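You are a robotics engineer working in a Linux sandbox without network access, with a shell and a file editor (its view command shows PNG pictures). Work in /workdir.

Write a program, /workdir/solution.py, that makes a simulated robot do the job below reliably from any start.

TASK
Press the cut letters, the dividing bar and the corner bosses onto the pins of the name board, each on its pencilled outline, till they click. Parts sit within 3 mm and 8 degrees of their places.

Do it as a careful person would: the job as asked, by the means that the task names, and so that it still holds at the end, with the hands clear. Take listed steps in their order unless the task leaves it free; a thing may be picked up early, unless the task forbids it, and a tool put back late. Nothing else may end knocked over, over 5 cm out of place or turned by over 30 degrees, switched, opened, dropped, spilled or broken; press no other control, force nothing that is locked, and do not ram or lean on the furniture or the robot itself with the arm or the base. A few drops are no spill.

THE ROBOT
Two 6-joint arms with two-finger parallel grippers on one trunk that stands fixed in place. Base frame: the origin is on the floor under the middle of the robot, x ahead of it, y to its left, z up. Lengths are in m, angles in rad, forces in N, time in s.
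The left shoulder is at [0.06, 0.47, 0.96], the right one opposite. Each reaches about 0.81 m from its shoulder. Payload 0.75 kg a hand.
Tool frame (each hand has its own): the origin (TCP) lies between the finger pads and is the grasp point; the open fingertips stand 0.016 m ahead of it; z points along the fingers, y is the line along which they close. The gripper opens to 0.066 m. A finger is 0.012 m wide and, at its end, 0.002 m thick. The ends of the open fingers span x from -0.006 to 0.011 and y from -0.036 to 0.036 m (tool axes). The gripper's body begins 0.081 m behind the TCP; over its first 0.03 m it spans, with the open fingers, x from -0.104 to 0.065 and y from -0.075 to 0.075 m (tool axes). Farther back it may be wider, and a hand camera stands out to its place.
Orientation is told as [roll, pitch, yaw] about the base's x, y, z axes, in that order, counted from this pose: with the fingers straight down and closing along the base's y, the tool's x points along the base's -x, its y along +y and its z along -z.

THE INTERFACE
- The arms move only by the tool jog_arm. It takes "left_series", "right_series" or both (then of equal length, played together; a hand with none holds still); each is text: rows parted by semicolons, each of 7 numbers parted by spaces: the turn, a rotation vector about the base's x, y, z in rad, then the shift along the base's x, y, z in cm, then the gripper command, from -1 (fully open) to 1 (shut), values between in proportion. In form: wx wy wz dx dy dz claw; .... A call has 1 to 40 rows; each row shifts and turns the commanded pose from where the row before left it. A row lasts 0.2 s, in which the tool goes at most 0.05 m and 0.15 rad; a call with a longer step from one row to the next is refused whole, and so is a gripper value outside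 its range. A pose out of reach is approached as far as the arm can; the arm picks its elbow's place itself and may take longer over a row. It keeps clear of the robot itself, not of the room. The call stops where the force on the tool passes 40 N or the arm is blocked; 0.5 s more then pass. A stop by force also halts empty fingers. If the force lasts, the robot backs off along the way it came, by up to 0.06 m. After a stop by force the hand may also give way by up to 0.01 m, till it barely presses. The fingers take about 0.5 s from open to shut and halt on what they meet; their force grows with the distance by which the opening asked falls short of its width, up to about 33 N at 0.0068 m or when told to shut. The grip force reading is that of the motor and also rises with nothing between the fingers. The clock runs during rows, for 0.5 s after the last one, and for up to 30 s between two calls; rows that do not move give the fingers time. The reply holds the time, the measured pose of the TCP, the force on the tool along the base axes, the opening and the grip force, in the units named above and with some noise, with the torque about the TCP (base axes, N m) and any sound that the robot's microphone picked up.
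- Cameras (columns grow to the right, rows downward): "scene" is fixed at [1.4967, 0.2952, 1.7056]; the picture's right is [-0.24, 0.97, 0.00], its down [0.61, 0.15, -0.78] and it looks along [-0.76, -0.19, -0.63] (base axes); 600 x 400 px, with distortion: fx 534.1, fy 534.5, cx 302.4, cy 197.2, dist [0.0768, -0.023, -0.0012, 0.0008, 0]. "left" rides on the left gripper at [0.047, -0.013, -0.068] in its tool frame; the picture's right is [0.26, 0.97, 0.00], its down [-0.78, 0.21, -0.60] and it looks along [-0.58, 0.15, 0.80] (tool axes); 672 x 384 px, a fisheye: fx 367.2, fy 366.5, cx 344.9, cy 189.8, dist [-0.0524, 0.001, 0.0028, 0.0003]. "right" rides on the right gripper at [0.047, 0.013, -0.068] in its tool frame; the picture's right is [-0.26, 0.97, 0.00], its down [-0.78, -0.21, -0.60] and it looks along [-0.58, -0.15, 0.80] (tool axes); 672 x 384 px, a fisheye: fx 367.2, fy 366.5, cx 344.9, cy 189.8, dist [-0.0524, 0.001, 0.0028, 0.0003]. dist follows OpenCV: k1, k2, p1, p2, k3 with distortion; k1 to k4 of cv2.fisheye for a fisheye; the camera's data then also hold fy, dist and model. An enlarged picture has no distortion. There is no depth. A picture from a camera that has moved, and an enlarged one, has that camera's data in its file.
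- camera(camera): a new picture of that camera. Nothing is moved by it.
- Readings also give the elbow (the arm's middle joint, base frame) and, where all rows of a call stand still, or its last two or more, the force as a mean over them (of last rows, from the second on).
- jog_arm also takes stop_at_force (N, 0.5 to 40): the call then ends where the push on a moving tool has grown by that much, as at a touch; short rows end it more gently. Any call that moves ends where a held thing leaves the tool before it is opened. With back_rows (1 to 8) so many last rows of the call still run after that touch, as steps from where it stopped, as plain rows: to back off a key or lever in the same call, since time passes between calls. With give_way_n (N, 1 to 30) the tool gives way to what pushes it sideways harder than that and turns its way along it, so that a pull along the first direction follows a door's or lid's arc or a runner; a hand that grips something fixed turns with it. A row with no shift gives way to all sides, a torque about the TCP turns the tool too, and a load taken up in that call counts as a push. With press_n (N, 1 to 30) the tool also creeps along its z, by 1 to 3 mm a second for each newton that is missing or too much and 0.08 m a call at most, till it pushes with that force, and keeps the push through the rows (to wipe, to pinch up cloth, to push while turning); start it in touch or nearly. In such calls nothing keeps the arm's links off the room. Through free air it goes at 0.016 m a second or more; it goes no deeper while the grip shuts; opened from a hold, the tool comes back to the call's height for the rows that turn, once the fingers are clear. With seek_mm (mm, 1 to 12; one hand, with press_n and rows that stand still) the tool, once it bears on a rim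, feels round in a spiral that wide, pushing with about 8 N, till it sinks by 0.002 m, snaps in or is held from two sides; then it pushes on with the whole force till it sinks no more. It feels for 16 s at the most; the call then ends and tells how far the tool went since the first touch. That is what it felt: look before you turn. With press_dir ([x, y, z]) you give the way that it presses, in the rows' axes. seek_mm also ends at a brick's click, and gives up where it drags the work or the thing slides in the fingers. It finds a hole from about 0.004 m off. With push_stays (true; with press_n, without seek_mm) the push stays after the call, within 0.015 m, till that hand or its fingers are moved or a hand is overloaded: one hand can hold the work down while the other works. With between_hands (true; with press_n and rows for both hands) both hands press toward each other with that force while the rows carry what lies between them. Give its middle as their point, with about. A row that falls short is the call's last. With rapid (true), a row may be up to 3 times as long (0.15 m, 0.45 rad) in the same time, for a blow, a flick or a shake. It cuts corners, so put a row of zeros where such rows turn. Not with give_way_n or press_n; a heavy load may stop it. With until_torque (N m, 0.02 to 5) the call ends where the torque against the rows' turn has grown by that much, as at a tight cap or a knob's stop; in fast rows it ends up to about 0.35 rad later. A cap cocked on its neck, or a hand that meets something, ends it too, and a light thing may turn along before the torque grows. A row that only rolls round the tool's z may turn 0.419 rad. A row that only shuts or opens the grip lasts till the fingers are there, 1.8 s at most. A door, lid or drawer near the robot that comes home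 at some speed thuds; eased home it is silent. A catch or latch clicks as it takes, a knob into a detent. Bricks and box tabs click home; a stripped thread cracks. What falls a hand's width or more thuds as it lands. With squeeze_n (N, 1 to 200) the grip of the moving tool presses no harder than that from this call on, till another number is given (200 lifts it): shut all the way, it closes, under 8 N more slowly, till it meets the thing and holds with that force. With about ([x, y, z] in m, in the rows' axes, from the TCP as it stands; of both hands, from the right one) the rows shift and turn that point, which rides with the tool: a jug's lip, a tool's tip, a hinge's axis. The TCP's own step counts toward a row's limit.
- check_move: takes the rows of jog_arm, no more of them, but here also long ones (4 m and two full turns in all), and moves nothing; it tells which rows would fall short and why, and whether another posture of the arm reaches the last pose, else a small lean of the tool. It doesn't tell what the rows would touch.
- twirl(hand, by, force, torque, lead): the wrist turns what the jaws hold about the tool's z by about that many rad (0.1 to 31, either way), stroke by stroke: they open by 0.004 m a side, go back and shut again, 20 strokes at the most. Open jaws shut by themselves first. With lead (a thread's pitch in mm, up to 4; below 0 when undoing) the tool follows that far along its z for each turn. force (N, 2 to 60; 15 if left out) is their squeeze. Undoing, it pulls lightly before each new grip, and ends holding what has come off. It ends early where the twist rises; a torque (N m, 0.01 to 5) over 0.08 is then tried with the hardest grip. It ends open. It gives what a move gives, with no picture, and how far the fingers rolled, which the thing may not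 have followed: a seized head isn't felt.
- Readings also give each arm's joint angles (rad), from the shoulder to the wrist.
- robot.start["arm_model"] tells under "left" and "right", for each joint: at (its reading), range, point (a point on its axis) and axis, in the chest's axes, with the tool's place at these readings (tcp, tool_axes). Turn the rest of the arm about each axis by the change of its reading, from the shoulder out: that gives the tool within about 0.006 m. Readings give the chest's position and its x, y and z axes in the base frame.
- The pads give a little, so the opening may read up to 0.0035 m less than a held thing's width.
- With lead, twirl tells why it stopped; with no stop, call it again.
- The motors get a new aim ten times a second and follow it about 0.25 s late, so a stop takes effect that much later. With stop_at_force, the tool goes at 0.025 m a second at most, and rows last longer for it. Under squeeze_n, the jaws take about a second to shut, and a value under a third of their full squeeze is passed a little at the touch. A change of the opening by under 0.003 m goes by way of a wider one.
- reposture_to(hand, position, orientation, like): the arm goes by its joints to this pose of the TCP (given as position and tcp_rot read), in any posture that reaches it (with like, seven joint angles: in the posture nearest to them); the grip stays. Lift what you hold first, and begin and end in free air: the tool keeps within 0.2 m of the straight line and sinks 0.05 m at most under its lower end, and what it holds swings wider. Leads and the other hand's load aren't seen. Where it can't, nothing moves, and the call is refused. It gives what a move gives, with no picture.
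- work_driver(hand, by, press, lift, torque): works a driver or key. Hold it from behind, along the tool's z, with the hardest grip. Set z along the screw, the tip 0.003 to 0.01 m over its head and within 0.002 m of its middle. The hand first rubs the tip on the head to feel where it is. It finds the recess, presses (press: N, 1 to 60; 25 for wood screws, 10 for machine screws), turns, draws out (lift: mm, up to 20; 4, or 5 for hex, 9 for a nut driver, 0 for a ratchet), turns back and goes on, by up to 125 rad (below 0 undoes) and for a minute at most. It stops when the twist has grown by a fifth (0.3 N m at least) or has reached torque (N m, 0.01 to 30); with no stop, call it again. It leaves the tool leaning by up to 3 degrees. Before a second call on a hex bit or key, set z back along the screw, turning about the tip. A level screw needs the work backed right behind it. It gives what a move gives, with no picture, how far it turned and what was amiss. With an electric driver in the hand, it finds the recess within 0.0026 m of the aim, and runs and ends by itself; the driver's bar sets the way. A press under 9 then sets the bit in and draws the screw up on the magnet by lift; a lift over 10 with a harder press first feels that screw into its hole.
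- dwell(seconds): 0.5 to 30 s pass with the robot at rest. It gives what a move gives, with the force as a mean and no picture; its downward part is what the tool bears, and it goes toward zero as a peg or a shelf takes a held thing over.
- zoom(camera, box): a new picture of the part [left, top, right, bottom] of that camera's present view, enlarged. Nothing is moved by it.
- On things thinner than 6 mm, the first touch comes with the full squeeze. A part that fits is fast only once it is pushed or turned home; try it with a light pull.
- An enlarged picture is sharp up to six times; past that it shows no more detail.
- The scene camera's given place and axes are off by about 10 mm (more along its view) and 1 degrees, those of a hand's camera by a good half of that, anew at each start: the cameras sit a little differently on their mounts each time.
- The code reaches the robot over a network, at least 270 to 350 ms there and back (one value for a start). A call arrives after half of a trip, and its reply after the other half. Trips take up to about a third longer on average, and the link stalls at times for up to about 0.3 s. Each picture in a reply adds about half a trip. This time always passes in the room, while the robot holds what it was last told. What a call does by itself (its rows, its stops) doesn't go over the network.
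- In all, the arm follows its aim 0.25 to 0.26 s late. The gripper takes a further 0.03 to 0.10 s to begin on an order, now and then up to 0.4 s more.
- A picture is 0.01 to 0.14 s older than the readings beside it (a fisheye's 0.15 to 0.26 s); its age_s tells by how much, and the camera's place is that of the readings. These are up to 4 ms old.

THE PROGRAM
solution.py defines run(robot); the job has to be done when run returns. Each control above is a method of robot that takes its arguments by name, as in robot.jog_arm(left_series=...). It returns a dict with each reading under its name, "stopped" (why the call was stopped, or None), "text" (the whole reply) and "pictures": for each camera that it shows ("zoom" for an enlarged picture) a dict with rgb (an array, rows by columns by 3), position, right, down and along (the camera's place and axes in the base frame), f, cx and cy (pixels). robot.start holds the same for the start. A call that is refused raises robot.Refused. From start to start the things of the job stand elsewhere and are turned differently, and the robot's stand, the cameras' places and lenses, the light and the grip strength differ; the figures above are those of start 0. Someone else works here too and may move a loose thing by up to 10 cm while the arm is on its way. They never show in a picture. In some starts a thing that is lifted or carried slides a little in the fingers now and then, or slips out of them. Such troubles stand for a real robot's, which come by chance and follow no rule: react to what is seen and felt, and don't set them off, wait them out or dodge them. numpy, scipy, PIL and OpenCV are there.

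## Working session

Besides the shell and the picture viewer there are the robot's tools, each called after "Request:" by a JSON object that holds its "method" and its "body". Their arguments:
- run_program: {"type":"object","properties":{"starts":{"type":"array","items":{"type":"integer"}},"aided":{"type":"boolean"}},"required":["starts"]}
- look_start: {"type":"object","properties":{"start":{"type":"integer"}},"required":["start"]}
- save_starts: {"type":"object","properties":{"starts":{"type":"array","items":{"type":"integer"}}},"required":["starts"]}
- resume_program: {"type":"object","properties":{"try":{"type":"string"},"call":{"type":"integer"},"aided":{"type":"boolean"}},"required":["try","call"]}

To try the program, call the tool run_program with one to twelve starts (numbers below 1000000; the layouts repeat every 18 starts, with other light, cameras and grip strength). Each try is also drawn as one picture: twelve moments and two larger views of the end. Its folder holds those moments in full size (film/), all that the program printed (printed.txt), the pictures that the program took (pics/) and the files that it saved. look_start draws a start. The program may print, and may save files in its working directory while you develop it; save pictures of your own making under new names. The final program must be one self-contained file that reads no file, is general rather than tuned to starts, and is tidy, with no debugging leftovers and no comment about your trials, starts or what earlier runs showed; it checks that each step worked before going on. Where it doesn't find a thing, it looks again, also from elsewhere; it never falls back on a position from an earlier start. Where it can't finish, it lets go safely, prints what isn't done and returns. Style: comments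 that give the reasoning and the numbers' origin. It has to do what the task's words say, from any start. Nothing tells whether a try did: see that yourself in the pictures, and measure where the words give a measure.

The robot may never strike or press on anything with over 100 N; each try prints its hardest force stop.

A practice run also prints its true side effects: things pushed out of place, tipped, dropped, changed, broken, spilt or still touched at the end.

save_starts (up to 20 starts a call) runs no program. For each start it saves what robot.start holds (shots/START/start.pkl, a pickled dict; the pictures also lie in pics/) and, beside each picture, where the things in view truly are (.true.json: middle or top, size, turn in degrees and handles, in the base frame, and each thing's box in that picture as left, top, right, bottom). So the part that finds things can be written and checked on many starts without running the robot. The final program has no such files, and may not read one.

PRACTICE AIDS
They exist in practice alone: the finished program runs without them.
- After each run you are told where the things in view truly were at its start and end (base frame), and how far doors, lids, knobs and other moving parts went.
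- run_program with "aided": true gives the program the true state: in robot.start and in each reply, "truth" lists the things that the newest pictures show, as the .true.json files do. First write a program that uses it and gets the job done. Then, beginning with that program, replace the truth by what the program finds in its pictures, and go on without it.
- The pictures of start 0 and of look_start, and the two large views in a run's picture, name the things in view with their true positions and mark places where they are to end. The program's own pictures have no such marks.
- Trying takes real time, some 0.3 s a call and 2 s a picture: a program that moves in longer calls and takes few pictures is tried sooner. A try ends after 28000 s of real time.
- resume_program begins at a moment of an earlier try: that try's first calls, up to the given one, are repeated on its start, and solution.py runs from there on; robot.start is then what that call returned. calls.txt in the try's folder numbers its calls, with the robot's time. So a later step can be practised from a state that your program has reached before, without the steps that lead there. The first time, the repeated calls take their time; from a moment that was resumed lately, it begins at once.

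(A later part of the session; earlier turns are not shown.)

```bash
cd /workdir; wc -l src/*; cat src/70_planning.py
```

```text
   106 src/10_frames.py
   325 src/20_shapes.py
   215 src/20_shapes.py.in
   187 src/30_vision.py
    68 src/33_map.py
   225 src/35_finding.py
   225 src/40_arm.py
    97 src/50_survey.py
    93 src/60_grips.py
   249 src/70_planning.py
   418 src/80_hand.py
   279 src/90_job.py
  2487 total
# ---------------------------------------------------------------------------------------------
# Planning. A part is held the same way from where it lies to where it goes. Where no grip suits
# both ends, or one arm can't reach both, it is laid down on the way and taken up anew.
# ---------------------------------------------------------------------------------------------

# Costs are in points: 1 is a slight drawback, and a plan above NO_GOOD isn't tried.
SHUN_COST, NEAR_COST, RELAY_COST, DRAG_COST, HIT_COST, NO_GOOD = 2.0, 3.0, 5.0, 12.0, 40.0, 150.0
ROOM_TO_TAKE, ROOM_TO_LEAVE = 12 * MM, 5 * MM       # how much wider than a part the fingers open


def posture_cost(joints, fine):
    """Near a straight elbow or wrist, the joints' jitter grows to more than a pin hole forgives.

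    The shoulder's range ends at 1.22 rad, but it can bind from 1.15 on, and pressing needs room.
    """
    _, shoulder, elbow, roll, pitch, twist = np.moveaxis(joints, -1, 0)
    cost = ((np.maximum((1.15 if fine else 0.85) - elbow, 0) / 0.17) ** 2
            + (np.maximum((0.7 if fine else 0.5) - pitch, 0) / 0.15) ** 2
            + (np.maximum(shoulder - 1.1, 0) / 0.03) ** 2
            + (np.maximum(np.abs(twist) - 2.55, 0) / 0.3) ** 2 + 0.05 * np.abs(twist))
    within = ((elbow > 0.5) & (elbow < 2.9) & (pitch > 0.3) & (pitch < 2.05) & (np.abs(roll) < 2.2)
              & (np.abs(twist) < 2.95) & (np.abs(shoulder) < 1.205))
    return np.where(within, cost, np.inf)


class Leg:
    """One carry: the part is gripped at start @ grip and let go at board @ goal @ grip.

    `place` is the index in PLACES where the goal is one, and None at a stop on the way. With a
    `width` of 0 the part isn't pinched but dragged.
    """

    def __init__(self, cost, arm, part, grip, width, start, goal, place):
        self.cost, self.arm, self.part, self.grip, self.width = cost, arm, part, grip, width
        self.start, self.goal, self.place = start, goal, place


class Bench:
    """What lies where, and how a part can be brought to its place."""

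    def __init__(self, survey, arms):
        self.survey, self.arms = survey, arms
        self.loose, self.seated = [], {}        # parts in the room; parts by their index in PLACES
        self.failed = []                        # legs that went wrong; the like of them is shunned
        self.clutter = np.zeros(MAP_SIZE, np.float32)
        self.table_top = np.zeros(MAP_SIZE, np.float32)     # 1 between things seen lying on it

    def free_places(self, shape):
        return [index for index, place in enumerate(PLACES) if place[0] is shape and index not in self.seated]

    def seated_parts(self):
        return [Part(part.shape, self.survey.board() @ part.pose) for part in self.seated.values()]

    def obstacles(self):
        """The height over the table of what has nothing to do with the job."""
        raster = self.clutter.copy()
        raster[:round((BEAM_FRONT - BENCH_LOW[0]) / MM)] = BEAM_TOP - self.survey.table()
        return raster

    def heights(self, without=None):
        """The height of all things over the table, but for one part."""
        raster, board = self.obstacles(), self.survey.board()
        paint(raster, [board_outline(board)], BOARD_THICKNESS)
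        for pin in carry(board, PINS):
            paint(raster, [pin[:2] + ellipse(PIN_RADIUS, PIN_RADIUS, 8)], BOARD_THICKNESS + PIN_HEIGHT)
        for part in self.seated_parts() + self.loose:
            if part is not without:
                top = carry(part.pose, part.shape.corners)[:, 2].max() - self.survey.table()
                paint(raster, part.outlines()[:1], top)
        return raster

    def supports(self):
        """The height of what a part may be laid on: the table, the board and seated letters."""
        raster = self.table_top - 1
        paint(raster, [board_outline(self.survey.board())], BOARD_THICKNESS)
        for part in self.seated_parts():
            if part.shape.kind == RED:
                paint(raster, part.outlines(), BOARD_THICKNESS + PART_HEIGHT)
        return -widened(-raster, 2 * MM)

    def hub(self, arm):
        """The spot closest to the arm that is 25 mm inside the known table top."""
        spots = grid_points(5 * MM, 0.0)
        spots = spots[lookup(widened(1 - self.table_top, 25 * MM), spots) == 0]
        return spots[np.linalg.norm(spots - SHOULDER[arm.name], axis=1).argmin()]

    def grip_costs(self, arm, shape, pose, layers, room, fine=False):
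        """The cost and the wrist roll of holding a part at this pose, by turn of the part and by grip."""
        grips = GRIPS[shape]
        tools = (pose @ frame(about(2, np.array(shape.turns))))[:, None] @ grips.poses
        joints = self.survey.joints_for(arm, tools)
        costs = posture_cost(joints, fine)
        possible = np.isfinite(costs)
        if layers and possible.any():
            widths = np.broadcast_to(grips.widths, costs.shape)[possible]
            fingers = finger_sweep(widths + ROOM_TO_LEAVE, room - ROOM_TO_LEAVE)
            points = np.concatenate([carry_all(tools[possible], fingers),
                                     carry_all(tools[possible], BODY_POINTS) - 8 * MM * UP], 1)
            for layer, cost in zip(layers, (HIT_COST, NEAR_COST)):
                sunk = (lookup(layer, points) + self.survey.table() - points[..., 2]).max(1)
                costs[possible] += cost * ramp(sunk, -MM, 3 * MM)
            costs[possible] += np.where(points[..., 2].min(1) < self.survey.table() - 10 * MM, np.inf, 0)
        if fine and shape is BOSS:      # leaning far out over a corner, the fingers hide the board's rim
            board = self.survey.board()
            outwards = board[:3, :2] @ unit(np.sign(carry(inverse(board), pose[:3, 3])[:2]))
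            costs += 8 * ramp(tools[..., :3, 2] @ outwards, 0.5, 0.58)
        return costs, joints[..., 5]

    def relay_spots(self, shape, heights):
        """Poses at which the part would lie level, firmly and clear of other things, and their costs."""
        spots = grid_points(15 * MM, 0.0)
        reach = [np.linalg.norm((spots - shoulder)[..., :2], axis=-1) for shoulder in SHOULDER.values()]
        sparse = (np.indices(spots.shape[:2]) % 3 == 0).all(0)
        spots = spots[(lookup(self.table_top, spots) > 0)
                      & ((np.max(reach, 0) < 0.71) | sparse & (np.min(reach, 0) < 0.6))]
        yaws = np.arange(0, 2 * np.pi / len(shape.turns), min(10 * MM / shape.radius, 20 * DEG))
        poses = frame(about(2, yaws), spots[:, None]).reshape(-1, 4, 4)
        points = carry_all(poses, shape.underside)
        under, nearby = (lookup(widened(heights, room), points).max(1) for room in (4 * MM, 10 * MM))
        borne = np.abs(lookup(self.supports(), points) - under[:, None]) < 0.5 * MM
        # It lies firmly if, whichever way it might tip, it is borne well beyond its middle.
        outwards = (shape.underside - shape.underside.mean(0))[:, :2] @ ellipse(1, 1, 12).T
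        firm = np.all([(borne & (beyond > 0.4 * beyond.max())).any(1) for beyond in outwards.T], 0)
        on_letters = under > BOARD_THICKNESS + MM       # where a letter is hard to make out
        costs = 1.0 * (under > 0) + (nearby > under + MM) + on_letters * (2 if shape in (BAR, BOSS) else 15)
        for leg in self.failed:
            near = np.linalg.norm((poses - self.survey.board() @ leg.goal)[:, :2, 3], axis=1) < 25 * MM
            costs += SHUN_COST * near * (leg.part.shape is shape)
        return shifted(poses, np.outer(self.survey.table() + under, UP))[firm], costs[firm]

    def ends(self, part):
        """The free places of a part, and their poses; a toppled boss is stood up where it lies.

        It is let go 20 degrees short of upright, from where it drops onto its base.
        """
        if part.shape is TOPPLED:
            stood = frame(about(1, -20 * DEG), 3.3 * MM * UP) @ inverse(TOPPLED.BOSS_POSE)
            return [None] * 18, [part.pose @ level(0, 0, 0, turn * 20 * DEG) @ stood for turn in range(18)]
        places = self.free_places(part.shape)
        return places, [self.survey.board() @ PLACES[place][1] for place in places]

    def plan_drag(self, part, heights):
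        """Shut fingertips on the near end of a flat part can draw it towards a shoulder."""
        shape, layer, legs = part.shape, widened(heights, 3 * MM), []
        tops = carry(part.pose, shape.underside[shape.distance(shape.underside) < -3 * MM] + shape.height * UP)
        before = sum(leg.width == 0 and leg.part.shape is shape for leg in self.failed)
        for arm, side, length in itertools.product(self.arms, (-0.35, 0.35), (40 * MM, 20 * MM)):
            way = unit((SHOULDER[arm.name] - part.pose[:3, 3]) * (1, 1, 0))
            rotation = leaning(np.arctan2(-way[1], -way[0]) + side, 39 * DEG)
            tool = frame(rotation, tops[(tops @ way).argmax()] - rotation @ FINGER_TIP[0])
            points = np.vstack([carry(part.pose, shape.underside) + MM * UP, carry(tool, BODY_POINTS) - 8 * MM * UP])
            points = points + np.array([[[0.5]], [[1]]]) * length * way
            hit = (lookup(layer, points) + self.survey.table() > points[..., 2]).any()
            cost = DRAG_COST * (1 + before) + posture_cost(self.survey.joints_for(arm, tool), False) + HIT_COST * hit
            legs.append(Leg(cost - length / (20 * MM), arm, part, inverse(part.pose) @ tool, 0, part.pose,
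                            inverse(self.survey.board()) @ shifted(part.pose, length * way), None))
        return min(legs, key=lambda leg: leg.cost)

    def plan(self, part, with_relays):
        """The first leg of the cheapest way to a place of this part, and how soon it should go.

        Parts that lie far out or change hands go while the board is empty: the hand has to lean low
        over it for the first, and where both arms reach is mostly on it.
        """
        shape, flaws, heights = part.shape, GRIPS[part.shape].flaws, self.heights(part)
        layers = [widened(heights, MM), widened(heights, 4 * MM)]
        (places, homes), board = self.ends(part), self.survey.board()
        spots, spot_costs = self.relay_spots(shape, heights) if with_relays else ([], [])

        def table(poses, room, fine=False):
            """Costs by pose, arm and grip."""
            return np.array([[self.grip_costs(arm, shape, pose, layers, room, fine)[0].min(0) for arm in self.arms]
                             for pose in poses], np.float32)

        taking, ending = table([part.pose], ROOM_TO_TAKE), table(homes, ROOM_TO_LEAVE, True)
        for leg in self.failed:
            if leg.part.shape is shape:
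                alike = (GRIPS[shape].poses[:, :3, 1] @ leg.grip[:3, 1] > 0.97) & (
                    np.linalg.norm((GRIPS[shape].poses - leg.grip)[:, :3, 3], axis=1) < 2.5 * MM)
                unmoved = np.linalg.norm((leg.start - part.pose)[:3, 3]) < 20 * MM
                taking[0, self.arms.index(leg.arm)] += SHUN_COST * alike + SHUN_COST * unmoved
        ending = onward = ending + flaws
        if len(spots):
            passing = table(spots, ROOM_TO_TAKE)
            for _ in range(2):      # each round allows one more stop on the way
                rest = (passing + onward.min(0)).min((1, 2)) + spot_costs + RELAY_COST
                onward = np.concatenate([ending, passing + rest[:, None, None] + flaws / 2])
        total = taking + onward
        goal, arm, index = best = np.unravel_index(total.argmin(), total.shape)
        place, end = places[goal] if goal < len(places) else None, [*homes, *spots][goal]
        # A part that looks the same when turned is taken and put so that the wrist rolls little.
        (first, first_roll), (last, last_roll) = (
            np.array(self.grip_costs(self.arms[arm], shape, *where))[..., index] for where in (
                (part.pose, layers, ROOM_TO_TAKE),
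                (end, layers, ROOM_TO_TAKE) if place is None else (end, layers, ROOM_TO_LEAVE, True)))
        pairs = first[:, None] + last + 0.4 * np.abs(first_roll[:, None] - last_roll)
        start, end = (pose @ level(0, 0, 0, shape.turns[turn]) for pose, turn in zip(
            (part.pose, inverse(board) @ end), np.unravel_index(pairs.argmin(), pairs.shape)))
        one_arm = (taking.min((0, 2)) + ending.min((0, 2))).min()
        changes_hands = one_arm > taking.min() + ending.min() + RELAY_COST
        rank = (not over_board(board, part.pose[:3, 3]), taking.min() < 2, not changes_hands,
                ending.min() + min(total[best], 3))
        leg = Leg(total[best], self.arms[arm], part, GRIPS[shape].poses[index], GRIPS[shape].widths[index],
                  start, end, place)
        drag = self.plan_drag(part, heights) if shape.kind != BRASS else leg
        return drag if drag.cost < taking.min() else leg, rank

    def next_leg(self, parts):
        legs = []
        for leg, _ in sorted((self.plan(part, False) for part in parts), key=lambda plan: plan[1]):
            legs.append(leg if leg.cost < RELAY_COST else self.plan(leg.part, True)[0])
            if legs[-1].cost < HIT_COST:
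                break
        return min(legs, key=lambda leg: leg.cost)

    def reach_cost(self, board, places):
        """How awkward the postures at these places are, with the board like this."""
        def cost(arm, shape, home):
            costs = self.grip_costs(arm, shape, board @ home, None, 0, True)[0] + GRIPS[shape].flaws
            return costs[:, GRIPS[shape].plain].min(initial=NO_GOOD / 4)

        return sum(min(cost(arm, *place) for arm in self.arms) for place in places)

    def best_slide(self, places, slid, handle):
        """A shift of the board that brings these places within easy reach, or None.

        It is put no more than 33 mm from where it lay, and 23 mm towards the table's edge. Pressing
        makes it creep on by a millimetre a part, so from 37 mm it is drawn back. The line of the
        pull at the handle must pass near the board's middle, or it would turn.
        """
        board, others = self.survey.board(), self.clutter.copy()
        for part in self.loose:
            paint(others, [hull_of(carry(part.pose, part.shape.corners))], 1)
        others, rim = widened(others, 8 * MM), trace([BOARD_CORNERS], 5 * MM)[:, :3]
        aims = [np.array([x, y, 0]) * MM for x, y in ((-23, 0), (-23, 23), (-23, -23), (-14, 30), (-14, -30),
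                                                      (-23, 12), (-23, -12))]
        best, least = None, self.reach_cost(board, places) - 2
        if np.linalg.norm(slid) > 37 * MM:
            best = 31 * MM * unit(slid) - slid
            least = self.reach_cost(shifted(board, best), places) - 2
        for shift in aims - slid:
            blocked = any(lookup(others, carry(shifted(board, share * shift), rim)).any() for share in (0.5, 1))
            if least > 0 and not blocked and abs(np.cross(handle - board[:3, 3], shift)[2]) < 60 * MM * 33 * MM:
                cost = self.reach_cost(shifted(board, shift), places)
                if cost < least:
                    best, least = shift, cost
        return best
```

```bash
cd /workdir; cat src/60_grips.py; cat dev/p10.py; cat dev/ed.py; cat dev/build.py
```

```text
# ---------------------------------------------------------------------------------------------
# Where a part can be pinched.
# ---------------------------------------------------------------------------------------------

PINCH = np.array([1.1, 0, 13.5]) * MM       # the middle of the fingertips, in the tool frame


def find_pinches(shape, short):
    """Rows of x, y, heading, width and flaw; the fingers close across the heading.

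    A pinch is good where the two fingertips meet the walls squarely and opposite each other, so
    that closing doesn't turn the part, and near the middle, so that pressing doesn't tip it.
    With `short`, pinches about that far short of the middle are sought.
    """
    if shape is BAR:    # anywhere between its holes, though the far one gets harder to aim
        return np.array([(x * MM, 0, 0, 12 * MM, (x / 35) ** 2) for x in (-50, -25, 0, 25, 50)])
    points, tangents = shape.outline[:, :2], shape.outline[:, 3:5]
    middle, rows = shape.holes[:, :2].mean(0), []
    for heading in np.arange(0, 360 / len(shape.turns), 5) * DEG:
        axes = about(2, heading)[:2, :2]
        along, across = (points @ axes).T
        best = None
        for offset in middle @ axes[:, 0] + np.arange(-16, 17) * MM:
            strip = np.flatnonzero(np.abs(along - offset) < 4 * MM)
            swept = (along > offset - 14 * MM) & (along < offset + 7 * MM)
            if len(strip) < 4:
                continue
            ends = strip[[across[strip].argmin(), across[strip].argmax()]]
            width = np.diff(across[ends])[0]
            skew = np.abs(tangents[ends] @ axes[:, 1]).max()
            # The finger above the tip stands back by 0.1 mm a mm; more of the part must not stick out.
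            beyond = (np.abs(across - across[ends].mean()) - width / 2
                      - 0.1 * np.maximum(offset - along - 4 * MM, 0))[swept].max()
            flats = [along[strip][np.abs(across[strip] - across[end]) < 0.1 * MM] for end in ends]
            apart = max(flats[0].min() - flats[1].max(), flats[1].min() - flats[0].max(), 0)
            off_middle = offset + short - middle @ axes[:, 0]
            flaw = ((skew / 0.25) ** 2 + (apart / width / 0.12) ** 2 + (off_middle / (12 * MM)) ** 2
                    + (max(beyond, 0) / (0.5 * MM)) ** 2)
            if 10 * MM < width < 54 * MM and flaw < 3 and (best is None or flaw < best[-1]):
                best = (*(axes @ (offset, across[ends].mean())), heading, width, flaw)
        if best:
            rows.append(best)
    return np.array(rows)


def grip_pose(pinch, lean):
    """The tool's pose in the part's frame. At 7.5 mm the fingertips stay 2 to 4 mm off the ground."""
    rotation = leaning(pinch[2], lean)
    return frame(rotation, np.r_[pinch[:2], 7.5 * MM] - rotation @ PINCH)


def between_pads(held, grip):
    """The nearest pose, in the tool frame, that shut fingers allow: they centre and square the part."""
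    pinch = frame(position=PINCH)
    free = change_between(pinch, held @ grip @ pinch) * (0, 1, 0, 1, 0, 1)
    return pinch @ nudge(free) @ inverse(grip @ pinch)


class Grips:
    """All the ways to hold a shape.

    The hand leans to reach farther. For the last 15 mm it also pinches the part's near end and
    leans till its bracket is 10 mm off the table; that is kept for when nothing else will do.
    """
    LEANS, STRETCHED = np.array([10, 17, 24, 30, 35, 39]) * DEG, np.array([39, 43, 46]) * DEG

    def __init__(self, shape):
        rows = list(itertools.product(find_pinches(shape, 0), self.LEANS))
        self.plain = slice(len(rows))
        rows += itertools.product(find_pinches(shape, min(0.4 * shape.radius, 12 * MM)), self.STRETCHED)
        self.poses = np.array([grip_pose(*row) for row in rows])
        self.widths = np.array([pinch[3] for pinch, _ in rows])
        self.flaws = np.array([pinch[4] + abs(lean - 28 * DEG) / (30 * DEG) for pinch, lean in rows])
        self.flaws[self.plain.stop:] += 4


GRIPS = {shape: Grips(shape) for shape in (*SHAPES.values(), TOPPLED)}

# Points all over a finger's lower end, as rows of x, y, z and the share of the way from its pad to
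# its back; and points along the underside of the hand's body.
FINGER_POINTS = np.array([(*np.array([(1 - u) * (1 - v), (1 - u) * v, u * (1 - v), u * v])
                           @ (FINGER_TIP + FINGER_TAPER * length * MM), v)
                          for length in (0, 5, 10, 16, 24) for u in np.linspace(0, 1, 4) for v in (0, 0.5, 1)])
BODY_POINTS = np.array([(x, y * half, z) for y in np.linspace(-1, 1, 7) for x, half, z in (
    (-104, 40, -102), (-70, 57, -92), (-35, 75, -81), (15, 75, -81), (65, 75, -81), (65, 35, -55))]) * MM


def finger_sweep(openings, further):
    """For each opening, points (tool frame) in the space that the fingers sweep in opening further."""
    one = FINGER_POINTS[:, :3] + (openings[:, None] + further * FINGER_POINTS[:, 3])[..., None] * (0, 0.5, 0)
    return np.concatenate([one, one * (1, -1, 1)], -2)


import pickle,sys,time
from sol import *
np.set_printoptions(suppress=True,linewidth=200,precision=2)
class A:
    def __init__(s,n):s.name=n
print(len(GRIPS[TOPPLED].poses),np.round(find_pinches(TOPPLED,0)[:,2]/DEG))
B,F,H,_,top=pickle.load(open('maps/map28.pkl','rb'))
sv=Survey(None);sv.state[sv.BOARD]=*B[:3,3],yaw_of(B);b=Bench(sv,[A('left'),A('right')])
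b.loose=[Part(SHAPES[k],p) for k,p in F];b.clutter=np.float32(H);b.table_top=np.float32(top)
l=b.next_leg([p for p in b.loose if p.shape.name=='ni']);print('ni',l.cost,l.width,l.arm.name,(sv.board()@l.goal)[:3,3]*1e3,sv.joints_for(l.arm,l.start@l.grip))
b.loose=[p for p in b.loose if p.shape is BOSS]
for part in b.loose[:]:
    p0=part.pose;o='%s'%(p0[:2,3]*1e3);t0=time.time()
    for yaw in np.arange(0,360,45):
        part.shape=TOPPLED;part.pose=level(*p0[:3,3],yaw*DEG)
        leg=b.next_leg([part]);a,z=leg.start@leg.grip,sv.board()@leg.goal@leg.grip
        path=swing(leg.arm.name,shifted(a,.046*UP),shifted(z,.04*UP),inverse(leg.grip)[:3,3],b.hub(leg.arm));q=sv.joints_for(leg.arm,path)
        o+=' %s%s%.0f(%.0f>%.0f n%d j%.2f p%.1f)'%(leg.arm.name[0],'=' if tilt_of(leg.goal)>1 else '>',leg.cost,180-tilt_of(a)/DEG,180-tilt_of(z)/DEG,len(path),np.abs(np.diff(q,axis=0)).max(),q[:,4].min())
    part.shape=BOSS;part.pose=p0;print(o,'%.0fs'%(time.time()-t0))
def sub(path, old, new, count=1):
    s=open(path).read()
    assert s.count(old)>=1, (path, old[:60])
    assert count!=1 or s.count(old)==1, (path, 'multi', old[:60])
    open(path,'w').write(s.replace(old,new))
def between(path, a, b, new):
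    s=open(path).read()
    assert s.count(a)==1,(path,a,s.count(a))
    i=s.index(a); j=s.index(b,i) if b else len(s)
    open(path,'w').write(s[:i]+new+s[j:])
F,S,V,M,N,A,U,G,P,H,J=['/workdir/src/'+n for n in '10_frames.py 20_shapes.py.in 30_vision.py 33_map.py 35_finding.py 40_arm.py 50_survey.py 60_grips.py 70_planning.py 80_hand.py 90_job.py'.split()]
import glob,sys,os
os.chdir(os.path.dirname(os.path.abspath(__file__)))
open('../src/20_shapes.py','w').write(open('../src/20_shapes.py.in').read().replace('@LETTERS@',open('letters.txt').read()))
s=''.join(open(f).read() for f in sorted(glob.glob('../src/*.py')))
open('sol.py','w').write(s)
if len(sys.argv)>1:
    open('../solution.py','w').write((s+''.join(open(f).read() for f in sys.argv[1:] if f!='final')).rstrip()+'\n')
```

```bash
cd /workdir; cat src/80_hand.py
```

```text
# ---------------------------------------------------------------------------------------------
# What one hand does: look, take, carry, lay down and press on.
# ---------------------------------------------------------------------------------------------

LOOK_HEIGHT = 40 * MM       # over a part; it is then in view between the open fingers
CARRY_HEIGHT = 46 * MM      # over the table: 17 mm above a seated boss, and a short way to fall
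ENGAGED = 6.5 * MM          # a part that has sunk to this height has its pins 3 mm deep in its holes
MOST_PRESS = 20             # N; letters click at about 4 N and bosses at 10 N; more slides in the fingers
MOST_PUSH = 32              # N, with the fingertips; the robot stops at 40 N


def misfit(shape, goal, pose):
    """How far a part's worst hole is beside its pin, and how high its holes are over the board."""
    holes = carry(inverse(goal) @ pose, shape.holes) - shape.holes
    return np.linalg.norm(holes[:, :2], axis=1).max(), holes[:, 2]


class Hand:
    """An arm with its camera. `held` is the pose of the part in its fingers, in the tool frame."""

    def __init__(self, arm, bench):
        self.arm, self.bench, self.survey = arm, bench, bench.survey
        self.part = self.held = self.grip = None

    def tool(self):
        return self.survey.tool(self.arm)

    def joints_for(self, pose):
        return self.survey.joints_for(self.arm, pose)

    # ---- Looking

    def look(self, wide=False):
        """An enlarged picture: 64 degrees across, or 100 to take in the bar."""
        reply = enlarge(self.arm.robot, self.arm.name, (0, -0.05), 1.2 if wide else 0.62)
        picture = Picture(reply['pictures']['zoom'])
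        self.arm.listen(reply)
        self.arm.refine(picture.told @ inverse(self.arm.mount))
        self.cover_fingers(picture)
        return picture

    def cover_fingers(self, picture):
        picture.blind[:] = 0
        for side in (-1, 1):
            corners = finger_corners(self.arm.opening - MM, side, 70 * MM)
            picture.cover(carry(inverse(self.survey.mount(self.arm)), corners))

    def see_fingers(self, picture):
        """Where the fingers are in the picture tells how the camera is mounted."""
        def view(state):
            return inverse(self.survey.mount(self.arm, state))

        def model(pose):
            return finger_edges(self.arm.opening, inverse(pose)[:3, 3])

        guess, prior = self.survey.expect(view, spread(0.1 * DEG, 0.15 * MM))
        picture.blind[:] = 0
        result = max((search(picture, model, guess, prior, 9 * MM, 3 * MM, start=guess @ level(0, 0, z))
                      for z in (-6 * MM, 0, 6 * MM)), key=lambda one: one.found)
        self.cover_fingers(picture)
        if result.share < 0.85:     # three of the four long edges can be matched from a wrong place
            return False
        self.survey.learn(view, prior, result)
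        self.cover_fingers(picture)
        return True

    def see_board(self, picture, in_front=()):
        """The board's pose by this picture. A right fit finds over half of the edges, a wrong one a quarter."""
        def view(state):
            return inverse(self.survey.camera(self.arm, state)) @ self.survey.board(state)

        model = board_model(list(self.bench.seated.values()), in_front)
        guess, prior = self.survey.expect(view, spread(0.12 * DEG, 0.4 * MM))
        result = fit(picture, model, guess, prior, (3, 2, 1, 0.5, 0.25))
        if result.share < 0.5:
            prior = prior + spread([0.2 * DEG, 0.2 * DEG, 2 * DEG], [10 * MM, 10 * MM, MM])
            wider = search(picture, model, guess, prior, 32 * MM, 7 * MM, (-4 * DEG, 0, 4 * DEG))
            if wider.found > 1.2 * result.found and wider.share > 0.42:
                self.survey.loosen_board(10 * MM, 2 * DEG)
                result = wider
            guess, prior = self.survey.expect(view, spread(0.12 * DEG, 0.4 * MM))
            result = fit(picture, model, guess, prior, (1, 0.5, 0.25), result.pose)
        if result.share < 0.42 or result.found < 40:
            raise Trouble(f'the {self.arm.name} camera shows no board where it was')
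        self.survey.learn(view, prior, result)
        return self.survey.camera(self.arm) @ result.pose

    def see_lying(self, picture, shape, pose):
        """The shape and pose of a part that should lie near this pose. Its depth calibrates the arm."""
        table, shape = self.survey.table(), shape.upright

        def view(state):
            rise = self.survey.table(state) - table
            return inverse(self.survey.camera(self.arm, state)) @ shifted(pose, rise * UP)

        guess, prior = self.survey.expect(view, spread(0.12 * DEG, 0.4 * MM))
        prior = prior + lying_spread(shape, pose[2, 3] > table + 6 * MM, 5 * DEG)
        result = search(picture, shape.model, guess, prior, 18 * MM, 6 * MM, (0, -6 * DEG, 6 * DEG))
        if shape is BOSS:
            toppled = search(picture, TOPPLED.model, result.pose, lying_spread(TOPPLED, False, 3.0), 0, 4 * MM,
                             np.arange(0, 360, 20) * DEG)
            if toppled.share > result.share + 0.05:
                shape, result = TOPPLED, toppled
        if result.share < 0.45:
            raise Trouble(f'the {self.arm.name} camera shows no {shape.name} where it was')
        if shape.kind != BRASS:
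            self.survey.learn(view, prior, result)
            found = self.survey.camera(self.arm) @ result.pose
            return shape, found if tilt_of(found) > 2.5 * DEG else level(*found[:3, 3], yaw_of(found))
        # A boss's size tells little of its depth, so follow the line of sight down to where it stands.
        camera = self.survey.camera(self.arm)
        ray = carry(camera @ result.pose, 10 * MM * UP) - camera[:3, 3]
        middle = camera[:3, 3] + ray * (pose[2, 3] + 10 * MM - camera[2, 3]) / ray[2]
        return shape, level(*middle[:2], pose[2, 3], yaw_of(pose if shape is BOSS else camera @ result.pose))

    def see_held(self, picture):
        """Measure anew how the part sits in the fingers; it may have slid in them."""
        shape, mount = self.part.shape, self.survey.mount(self.arm)
        guess = inverse(mount) @ (self.held if shape.kind == RED else between_pads(self.held, self.grip))
        # A boss's size gives its height to a millimetre only; the arm knew it better in taking it.
        prior = part_spread(shape, 1.5 * DEG, [2 * MM, 2 * MM, 0.4 * MM if shape is BOSS else 2 * MM])
        result = fit(picture, shape.model, guess, prior, (2, 1, 0.5, 0.5, 0.25))
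        if result.share < 0.5:
            wider = search(picture, shape.model, guess, part_spread(shape, 8 * DEG, 5 * MM), 8 * MM, 4 * MM)
            result = max(result, wider, key=lambda one: one.found)
        if result.share < 0.35:
            raise Trouble(f'the {self.arm.name} camera shows no {shape.name} in the fingers')
        self.held = mount @ result.pose
        return result

    def see_bar(self, pose, cov):
        """Refine the bar's pose in the board's frame with the scene camera, which sees it from the side.

        The hand's camera shows how the bar lies sideways, but not its ends, and its height only roughly.
        """
        board = inverse(self.survey.scene_camera) @ self.survey.board()
        x, y, depth = (board @ pose)[:3, 3]
        reply = enlarge(self.arm.robot, 'scene', (x / depth, y / depth), 130 * MM / depth)
        picture = Picture(reply['pictures']['zoom'])
        model = board_model(list(self.bench.seated.values()), [Part(BAR, board @ pose)])
        board = fit(picture, model, board, spread(0.2 * DEG, 3 * MM), (3, 2, 1, 0.5))
        # The first fit's errors are about four times what its covariance says.
        prior = np.linalg.inv(np.linalg.inv(16 * cov) + np.linalg.inv(part_spread(BAR, 1.0, 1.0)))
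        guess = board.pose @ pose
        bar = max((fit(picture, BAR.model, guess, prior, (3, 2, 1, 0.5, 0.5), guess @ level(x * MM, 0))
                   for x in (0, -8, 8, -16, 16)), key=lambda one: one.found)
        return inverse(board.pose) @ bar.pose if min(board.share, bar.share) > 0.3 else pose

    def relate(self, picture, shape, result):
        """The poses of the board and of a part fitted in the same picture, so the arm's errors drop out."""
        board = self.see_board(picture, [Part(shape, result.pose)])
        pose = self.survey.camera(self.arm) @ result.pose
        return board, board @ self.see_bar(inverse(board) @ pose, result.cov) if shape is BAR else pose

    def measure(self, home):
        """Measure how the part is held, and tell where it has to go."""
        picture = self.look()
        board, pose = self.relate(picture, self.part.shape, self.see_held(picture))
        self.held = inverse(self.tool()) @ pose
        return board @ home

    # ---- Moving

    def travel(self, joints):
        """Move the empty hand, well above all that lies under its way."""
        corners = carry_all(self.survey.tool(self.arm, joints=self.arm.route(joints)), HAND_CORNERS)
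        tallest = lookup(widened(self.bench.obstacles(), 20 * MM), corners).max()
        self.arm.travel(joints, self.survey.table() + max(tallest, 35 * MM) + 35 * MM)

    def park(self):
        for _ in range(3):
            if np.abs(self.arm.joints - self.arm.parked).max() > 0.1:
                with contextlib.suppress(Trouble):
                    self.travel(self.arm.parked)

    def rise(self, height):
        self.arm.glide(self.joints_for(shifted(self.tool(), height * UP)))

    def settle_at(self, pose, tries):
        joints = self.joints_for(pose)
        if joints[2] < LOWEST[2] or abs(joints[5] - self.arm.joints[5]) > 1:
            raise Trouble(f'the {self.arm.name} arm is badly placed for the next move')
        self.arm.settle(joints, tries)
        return pose[:3, 3] - self.tool()[:3, 3]

    def view_board(self, sideways, lean, opening, depth):
        """Look down on the board, at a point this far in from its edges on the arm's side."""
        board, shoulder = self.survey.board(), SHOULDER[self.arm.name]
        spot = np.clip(carry(inverse(board), shoulder)[:2], depth - BOARD_HALF, BOARD_HALF - depth)
        way = (carry(board, np.r_[spot, 0]) - shoulder) * (1, 1, 0)
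        rotation = leaning(np.arctan2(way[1], way[0]) - SENSE[self.arm.name] * sideways, lean)
        for share in np.arange(1, 0.5, -0.02):
            joints = self.joints_for(frame(rotation, (*(shoulder + share * way)[:2], board[2, 3] + 80 * MM)))
            if joints[2] > 0.7:
                break
        self.arm.set_opening(opening)
        self.travel(joints)
        return self.look()

    def calibrate(self):
        """Views with the wrist turned different ways tell the joints' offsets apart."""
        fingers = boards = 0
        for view in ((0.5, 30 * DEG, 40 * MM, 80 * MM), (-0.7, 38 * DEG, 20 * MM, 50 * MM),
                     (1.5, 20 * DEG, 56 * MM, 50 * MM), (-0.4, 38 * DEG, 30 * MM, 95 * MM),
                     (0.9, 38 * DEG, 50 * MM, 30 * MM), (-1.3, 25 * DEG, 40 * MM, 30 * MM)):
            try:
                picture = self.view_board(*view)
                fingers += self.see_fingers(picture)
                if fingers:
                    self.see_board(picture)
                    boards += 1
            except Trouble as trouble:
                print(f'Looking from elsewhere: {trouble}.')
            if fingers >= 2 and boards >= 3:
                return
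        raise Trouble(f'the {self.arm.name} arm could not be calibrated')

    # ---- Taking and carrying

    def approach(self, leg):
        """Go over the part and find it again from close by; tell whether it lies as the leg expects."""
        part, shape, start = leg.part, leg.part.shape, leg.start
        self.arm.set_opening(FULL_OPENING)
        self.travel(self.joints_for(shifted(start @ leg.grip, LOOK_HEIGHT * UP)))
        part.shape, part.pose = self.see_lying(self.look(shape is BAR), shape, start)
        leg.start = part.pose
        return part.shape is shape and abs(yaw_of(inverse(start) @ part.pose)) < 20 * DEG

    def drag(self, leg):
        """Draw a part over the table. The joints give, so aiming 10 mm too low presses with 5 N."""
        start, end = leg.start @ leg.grip, self.survey.board() @ leg.goal @ leg.grip
        self.arm.set_opening(5 * MM)
        for height in (20 * MM, 8 * MM):
            self.settle_at(shifted(start, height * UP), 2)
        way = np.vstack([np.linspace(4 * MM * UP, -10 * MM * UP, 4),
                         np.linspace(0, (end - start)[:3, 3] * (1, 1, 0), 12) - 10 * MM * UP])
        self.arm.follow(self.joints_for(shifted(start, way)))
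        self.rise(LOOK_HEIGHT)

    def take(self, leg):
        shape, arm = leg.part.shape, self.arm
        arm.set_opening(leg.width + ROOM_TO_TAKE)
        self.settle_at(shifted(leg.start @ leg.grip, 17 * MM * UP), 3)
        for _ in range(4):      # each move scatters by a millimetre or two
            short = self.settle_at(leg.start @ leg.grip, 2)
            if np.linalg.norm(short) < 2 * MM:
                break
        if short[2] < -3 * MM or np.linalg.norm(short[:2]) > 3.5 * MM:
            raise Trouble(f'the fingers did not get down beside the {shape.name}')
        arm.open_to(0)
        if not -3.5 * MM < arm.opening - leg.width < 1.5 * MM:      # the pads give a little
            raise Trouble(f'the fingers did not shut to the width of the {shape.name}')
        self.part, self.grip = leg.part, leg.grip
        self.held = between_pads(inverse(self.tool()) @ leg.start, leg.grip)
        self.bench.loose.remove(leg.part)

    def check_hold(self):
        if self.arm.opening < 4 * MM:
            raise Trouble(f'the {self.part.shape.name} has left the fingers')

    def carry_to(self, goal, height):
        """Bring the part to this height over the goal, no higher on the way than is needed."""
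        start, end = self.tool(), goal @ inverse(self.held)
        lift = self.survey.table() + CARRY_HEIGHT - np.array([(start @ self.held)[2, 3], goal[2, 3]])
        path = swing(self.arm.name, shifted(start, lift[0] * UP), shifted(end, lift[1] * UP),
                     self.held[:3, 3], self.bench.hub(self.arm))
        points = carry_all(path, np.vstack([carry(self.held, self.part.shape.corners[::5]), BODY_POINTS]))
        below = lookup(widened(self.bench.heights(), 8 * MM), points) + self.survey.table()
        joints = self.joints_for(shifted(path, max((below + 15 * MM - points[..., 2]).max(), 0) * UP))
        if np.abs(np.diff(np.vstack([self.arm.joints, joints]), axis=0)).max() > 0.8:
            raise Trouble(f'the {self.arm.name} arm has no smooth way to carry the {self.part.shape.name}')
        self.arm.glide(joints[0], 10 * MM)
        self.check_hold()
        self.arm.follow(joints[1:])
        self.check_hold()
        self.settle_at(shifted(end, height * UP), 1)

    def lay_down(self, goal):
        """Set the part down till it bears on what is below, and let go."""
        self.settle_at(shifted(goal, 8 * MM * UP) @ inverse(self.held), 3)
        short = self.settle_at(shifted(goal, -MM * UP) @ inverse(self.held), 2)[2]
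        if short < -7 * MM:
            raise Trouble(f'the {self.part.shape.name} met something above its spot')
        self.part.pose = shifted(self.tool() @ self.held, (goal - self.tool() @ self.held)[2, 3] * UP)
        self.bench.loose.append(self.part)
        self.release()

    def put_back(self, spot):
        """After trouble: lay down what is still held where it came from, open the fingers and rise."""
        if self.part and self.arm.opening > 4 * MM:
            try:
                self.carry_to(spot, 24 * MM)
                self.lay_down(spot)
                return
            except Trouble as trouble:
                print(f'Letting go where it is: {trouble}.')
        with contextlib.suppress(Trouble):
            self.release()

    def release(self):
        """Open just enough to clear the part, not its neighbours, and draw back upwards."""
        self.part = self.held = None
        self.arm.open_to(self.arm.opening + ROOM_TO_LEAVE + MM)
        self.rise(LOOK_HEIGHT)

    # ---- Pressing on

    def slopes(self, pose):
        """How a frame that rides with the tool turns and shifts, in its own axes, with each joint."""
        near = self.survey.tool(self.arm, joints=self.arm.joints + 1e-5 * np.eye(6)) @ inverse(self.tool())
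        return np.column_stack([change_between(pose, move @ pose) / 1e-5 for move in near])

    def creep(self, goal, drop):
        """One small step towards the spot over the goal, and downwards by `drop`.

        Steps over 1.2 mm would shake the joints. The shoulder only ever goes down: turned round,
        it would stick for 20 mm of command and let the other joints pull the part aside.
        """
        lever, slopes = self.part.shape.lever, self.slopes(self.tool() @ self.held)
        wanted = np.r_[-change_between(goal, self.tool() @ self.held)[:5], -drop]
        weights = 1 / np.r_[np.full(2, min(DEG, 0.8 * MM / lever)), 0.2 * MM / lever, np.array([0.2, 0.2, 0.3]) * MM]
        for shoulder in (1, 0):
            weighted = slopes * weights[:, None] * [1, shoulder, 1, 1, 1, 1]
            step = np.linalg.solve(weighted.T @ weighted + np.eye(6) / 0.01 ** 2, weighted.T @ (wanted * weights))
            if step[1] >= 0:
                break
        size = np.linalg.norm((slopes @ step).reshape(2, 3), axis=1) / (0.006, 1.2 * MM)
        self.arm.play([self.arm.aim + step / max(*size, 1)])
        self.check_hold()

    def line_up(self, home):
        """Bring the holes over the pins, 2 mm above their tips."""
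        shape = self.part.shape
        goal = self.measure(home)
        self.settle_at(shifted(goal, 22 * MM * UP) @ inverse(self.held), 3)
        self.settle_at(shifted(goal, 16 * MM * UP) @ inverse(self.held), 1)
        for _ in range(3):
            for _ in range(14):
                beside, heights = misfit(shape, goal, self.tool() @ self.held)
                if beside < 0.4 * MM and heights.min() < PIN_HEIGHT + 2.5 * MM:
                    break
                self.creep(goal, np.clip(heights.min() - PIN_HEIGHT - 2 * MM, 0, 0.9 * MM))
            goal = self.measure(home)
            if misfit(shape, goal, self.tool() @ self.held)[0] < 0.8 * MM:
                break
        return goal

    def thread_on(self, home):
        """Lower the part onto its pins; tell whether they are in its holes.

        A hole finds its pin from 0.7 mm off. Where the part rests on the tips instead, it is
        measured again and then led round in a ring under a light touch.
        """
        shape, goal = self.part.shape, self.line_up(home)
        free = np.mean([self.arm.force[2], 2.5])        # friction reads as 2 to 3 N on the way down
        for x, y in [(0, 0), (0, 0), *ellipse(0.9 * MM, 0.9 * MM, 6)]:
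            aim, bearing = goal @ level(x, y), 0
            for _ in range(20):
                beside, heights = misfit(shape, aim, self.tool() @ self.held)
                touching = self.arm.force[2] > free + 3
                bearing += touching
                if heights.min() < 2.5 * MM or bearing > (2 if beside < 0.3 * MM else 7):
                    break
                at_tips = heights.min() > PIN_HEIGHT - MM and beside > 0.45 * MM
                self.creep(aim, 0 if touching else 0.3 * MM if at_tips else 0.9 * MM)
            if (x, y) == (0, 0) or heights.max() < ENGAGED + MM:
                self.survey.loosen_board(0.5 * MM, 0.2 * DEG)
                goal = self.measure(home)
                beside, heights = misfit(shape, goal, self.tool() @ self.held)
                if heights.max() < ENGAGED and beside < 1.5 * MM:
                    return True
                if heights.min() < ENGAGED and beside > 2.5 * MM:       # down beside the pins
                    return False
        return False

    def press(self, point, most):
        """Push straight down at this point, harder and harder up to `most` N, till it clicks.

        The joints act as springs, so each is given the extra angle that its share of the force needs.
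        """
        arm = self.arm
        clicks, aim, per_newton = arm.clicks, arm.aim, -self.slopes(level(*point))[5] / Arm.STIFFNESS
        self.survey.loosen_board(MM, 0.5 * DEG)
        for force in range(2, most + 1, 2):
            arm.play([aim + force * per_newton])
            if arm.clicks > clicks or arm.force[2] > most or np.linalg.norm(arm.force) > MOST_PUSH:
                break
        for share in (0.6, 0.3):
            arm.play([aim + share * force * per_newton])

    def push_on(self, part):
        """Push on top of a part that is on its pins, with the fingertips over each hole in turn."""
        shape, rotation, clicks = part.shape, self.tool()[:3, :3], self.arm.clicks
        spots = carry(part.pose, shape.holes * (0.6 if shape is BAR else 1) + shape.height * UP)
        self.arm.set_opening(5 * MM)
        for spot in 2 * sorted(spots, key=lambda spot: -spot[2]):
            tool = frame(rotation, spot - rotation @ FINGER_TIP[0])
            if self.arm.clicks == clicks and posture_cost(self.joints_for(tool), False) < NO_GOOD:
                for height in (30 * MM, 14 * MM, 6 * MM):
                    self.settle_at(shifted(tool, height * UP), 2)
                self.arm.glide(self.joints_for(shifted(tool, -MM * UP)), 3 * MM)
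                if self.arm.clicks == clicks:
                    self.press(spot, MOST_PUSH)
                self.rise(30 * MM)

    def inspect(self, part, home):
        """Look at a part that lies near its place, and tell its misfit."""
        shape = part.shape
        self.arm.open_to(FULL_OPENING)
        picture = self.look()
        result = fit(picture, shape.model, inverse(self.survey.camera(self.arm)) @ part.pose,
                     part_spread(shape, 2 * DEG, 3 * MM), (3, 2, 1, 0.5, 0.25))
        if result.share < 0.35:
            raise Trouble(f'the {self.arm.name} camera shows no {shape.name} on its outline')
        board, part.pose = self.relate(picture, shape, result)
        return misfit(shape, board @ home, part.pose)
```

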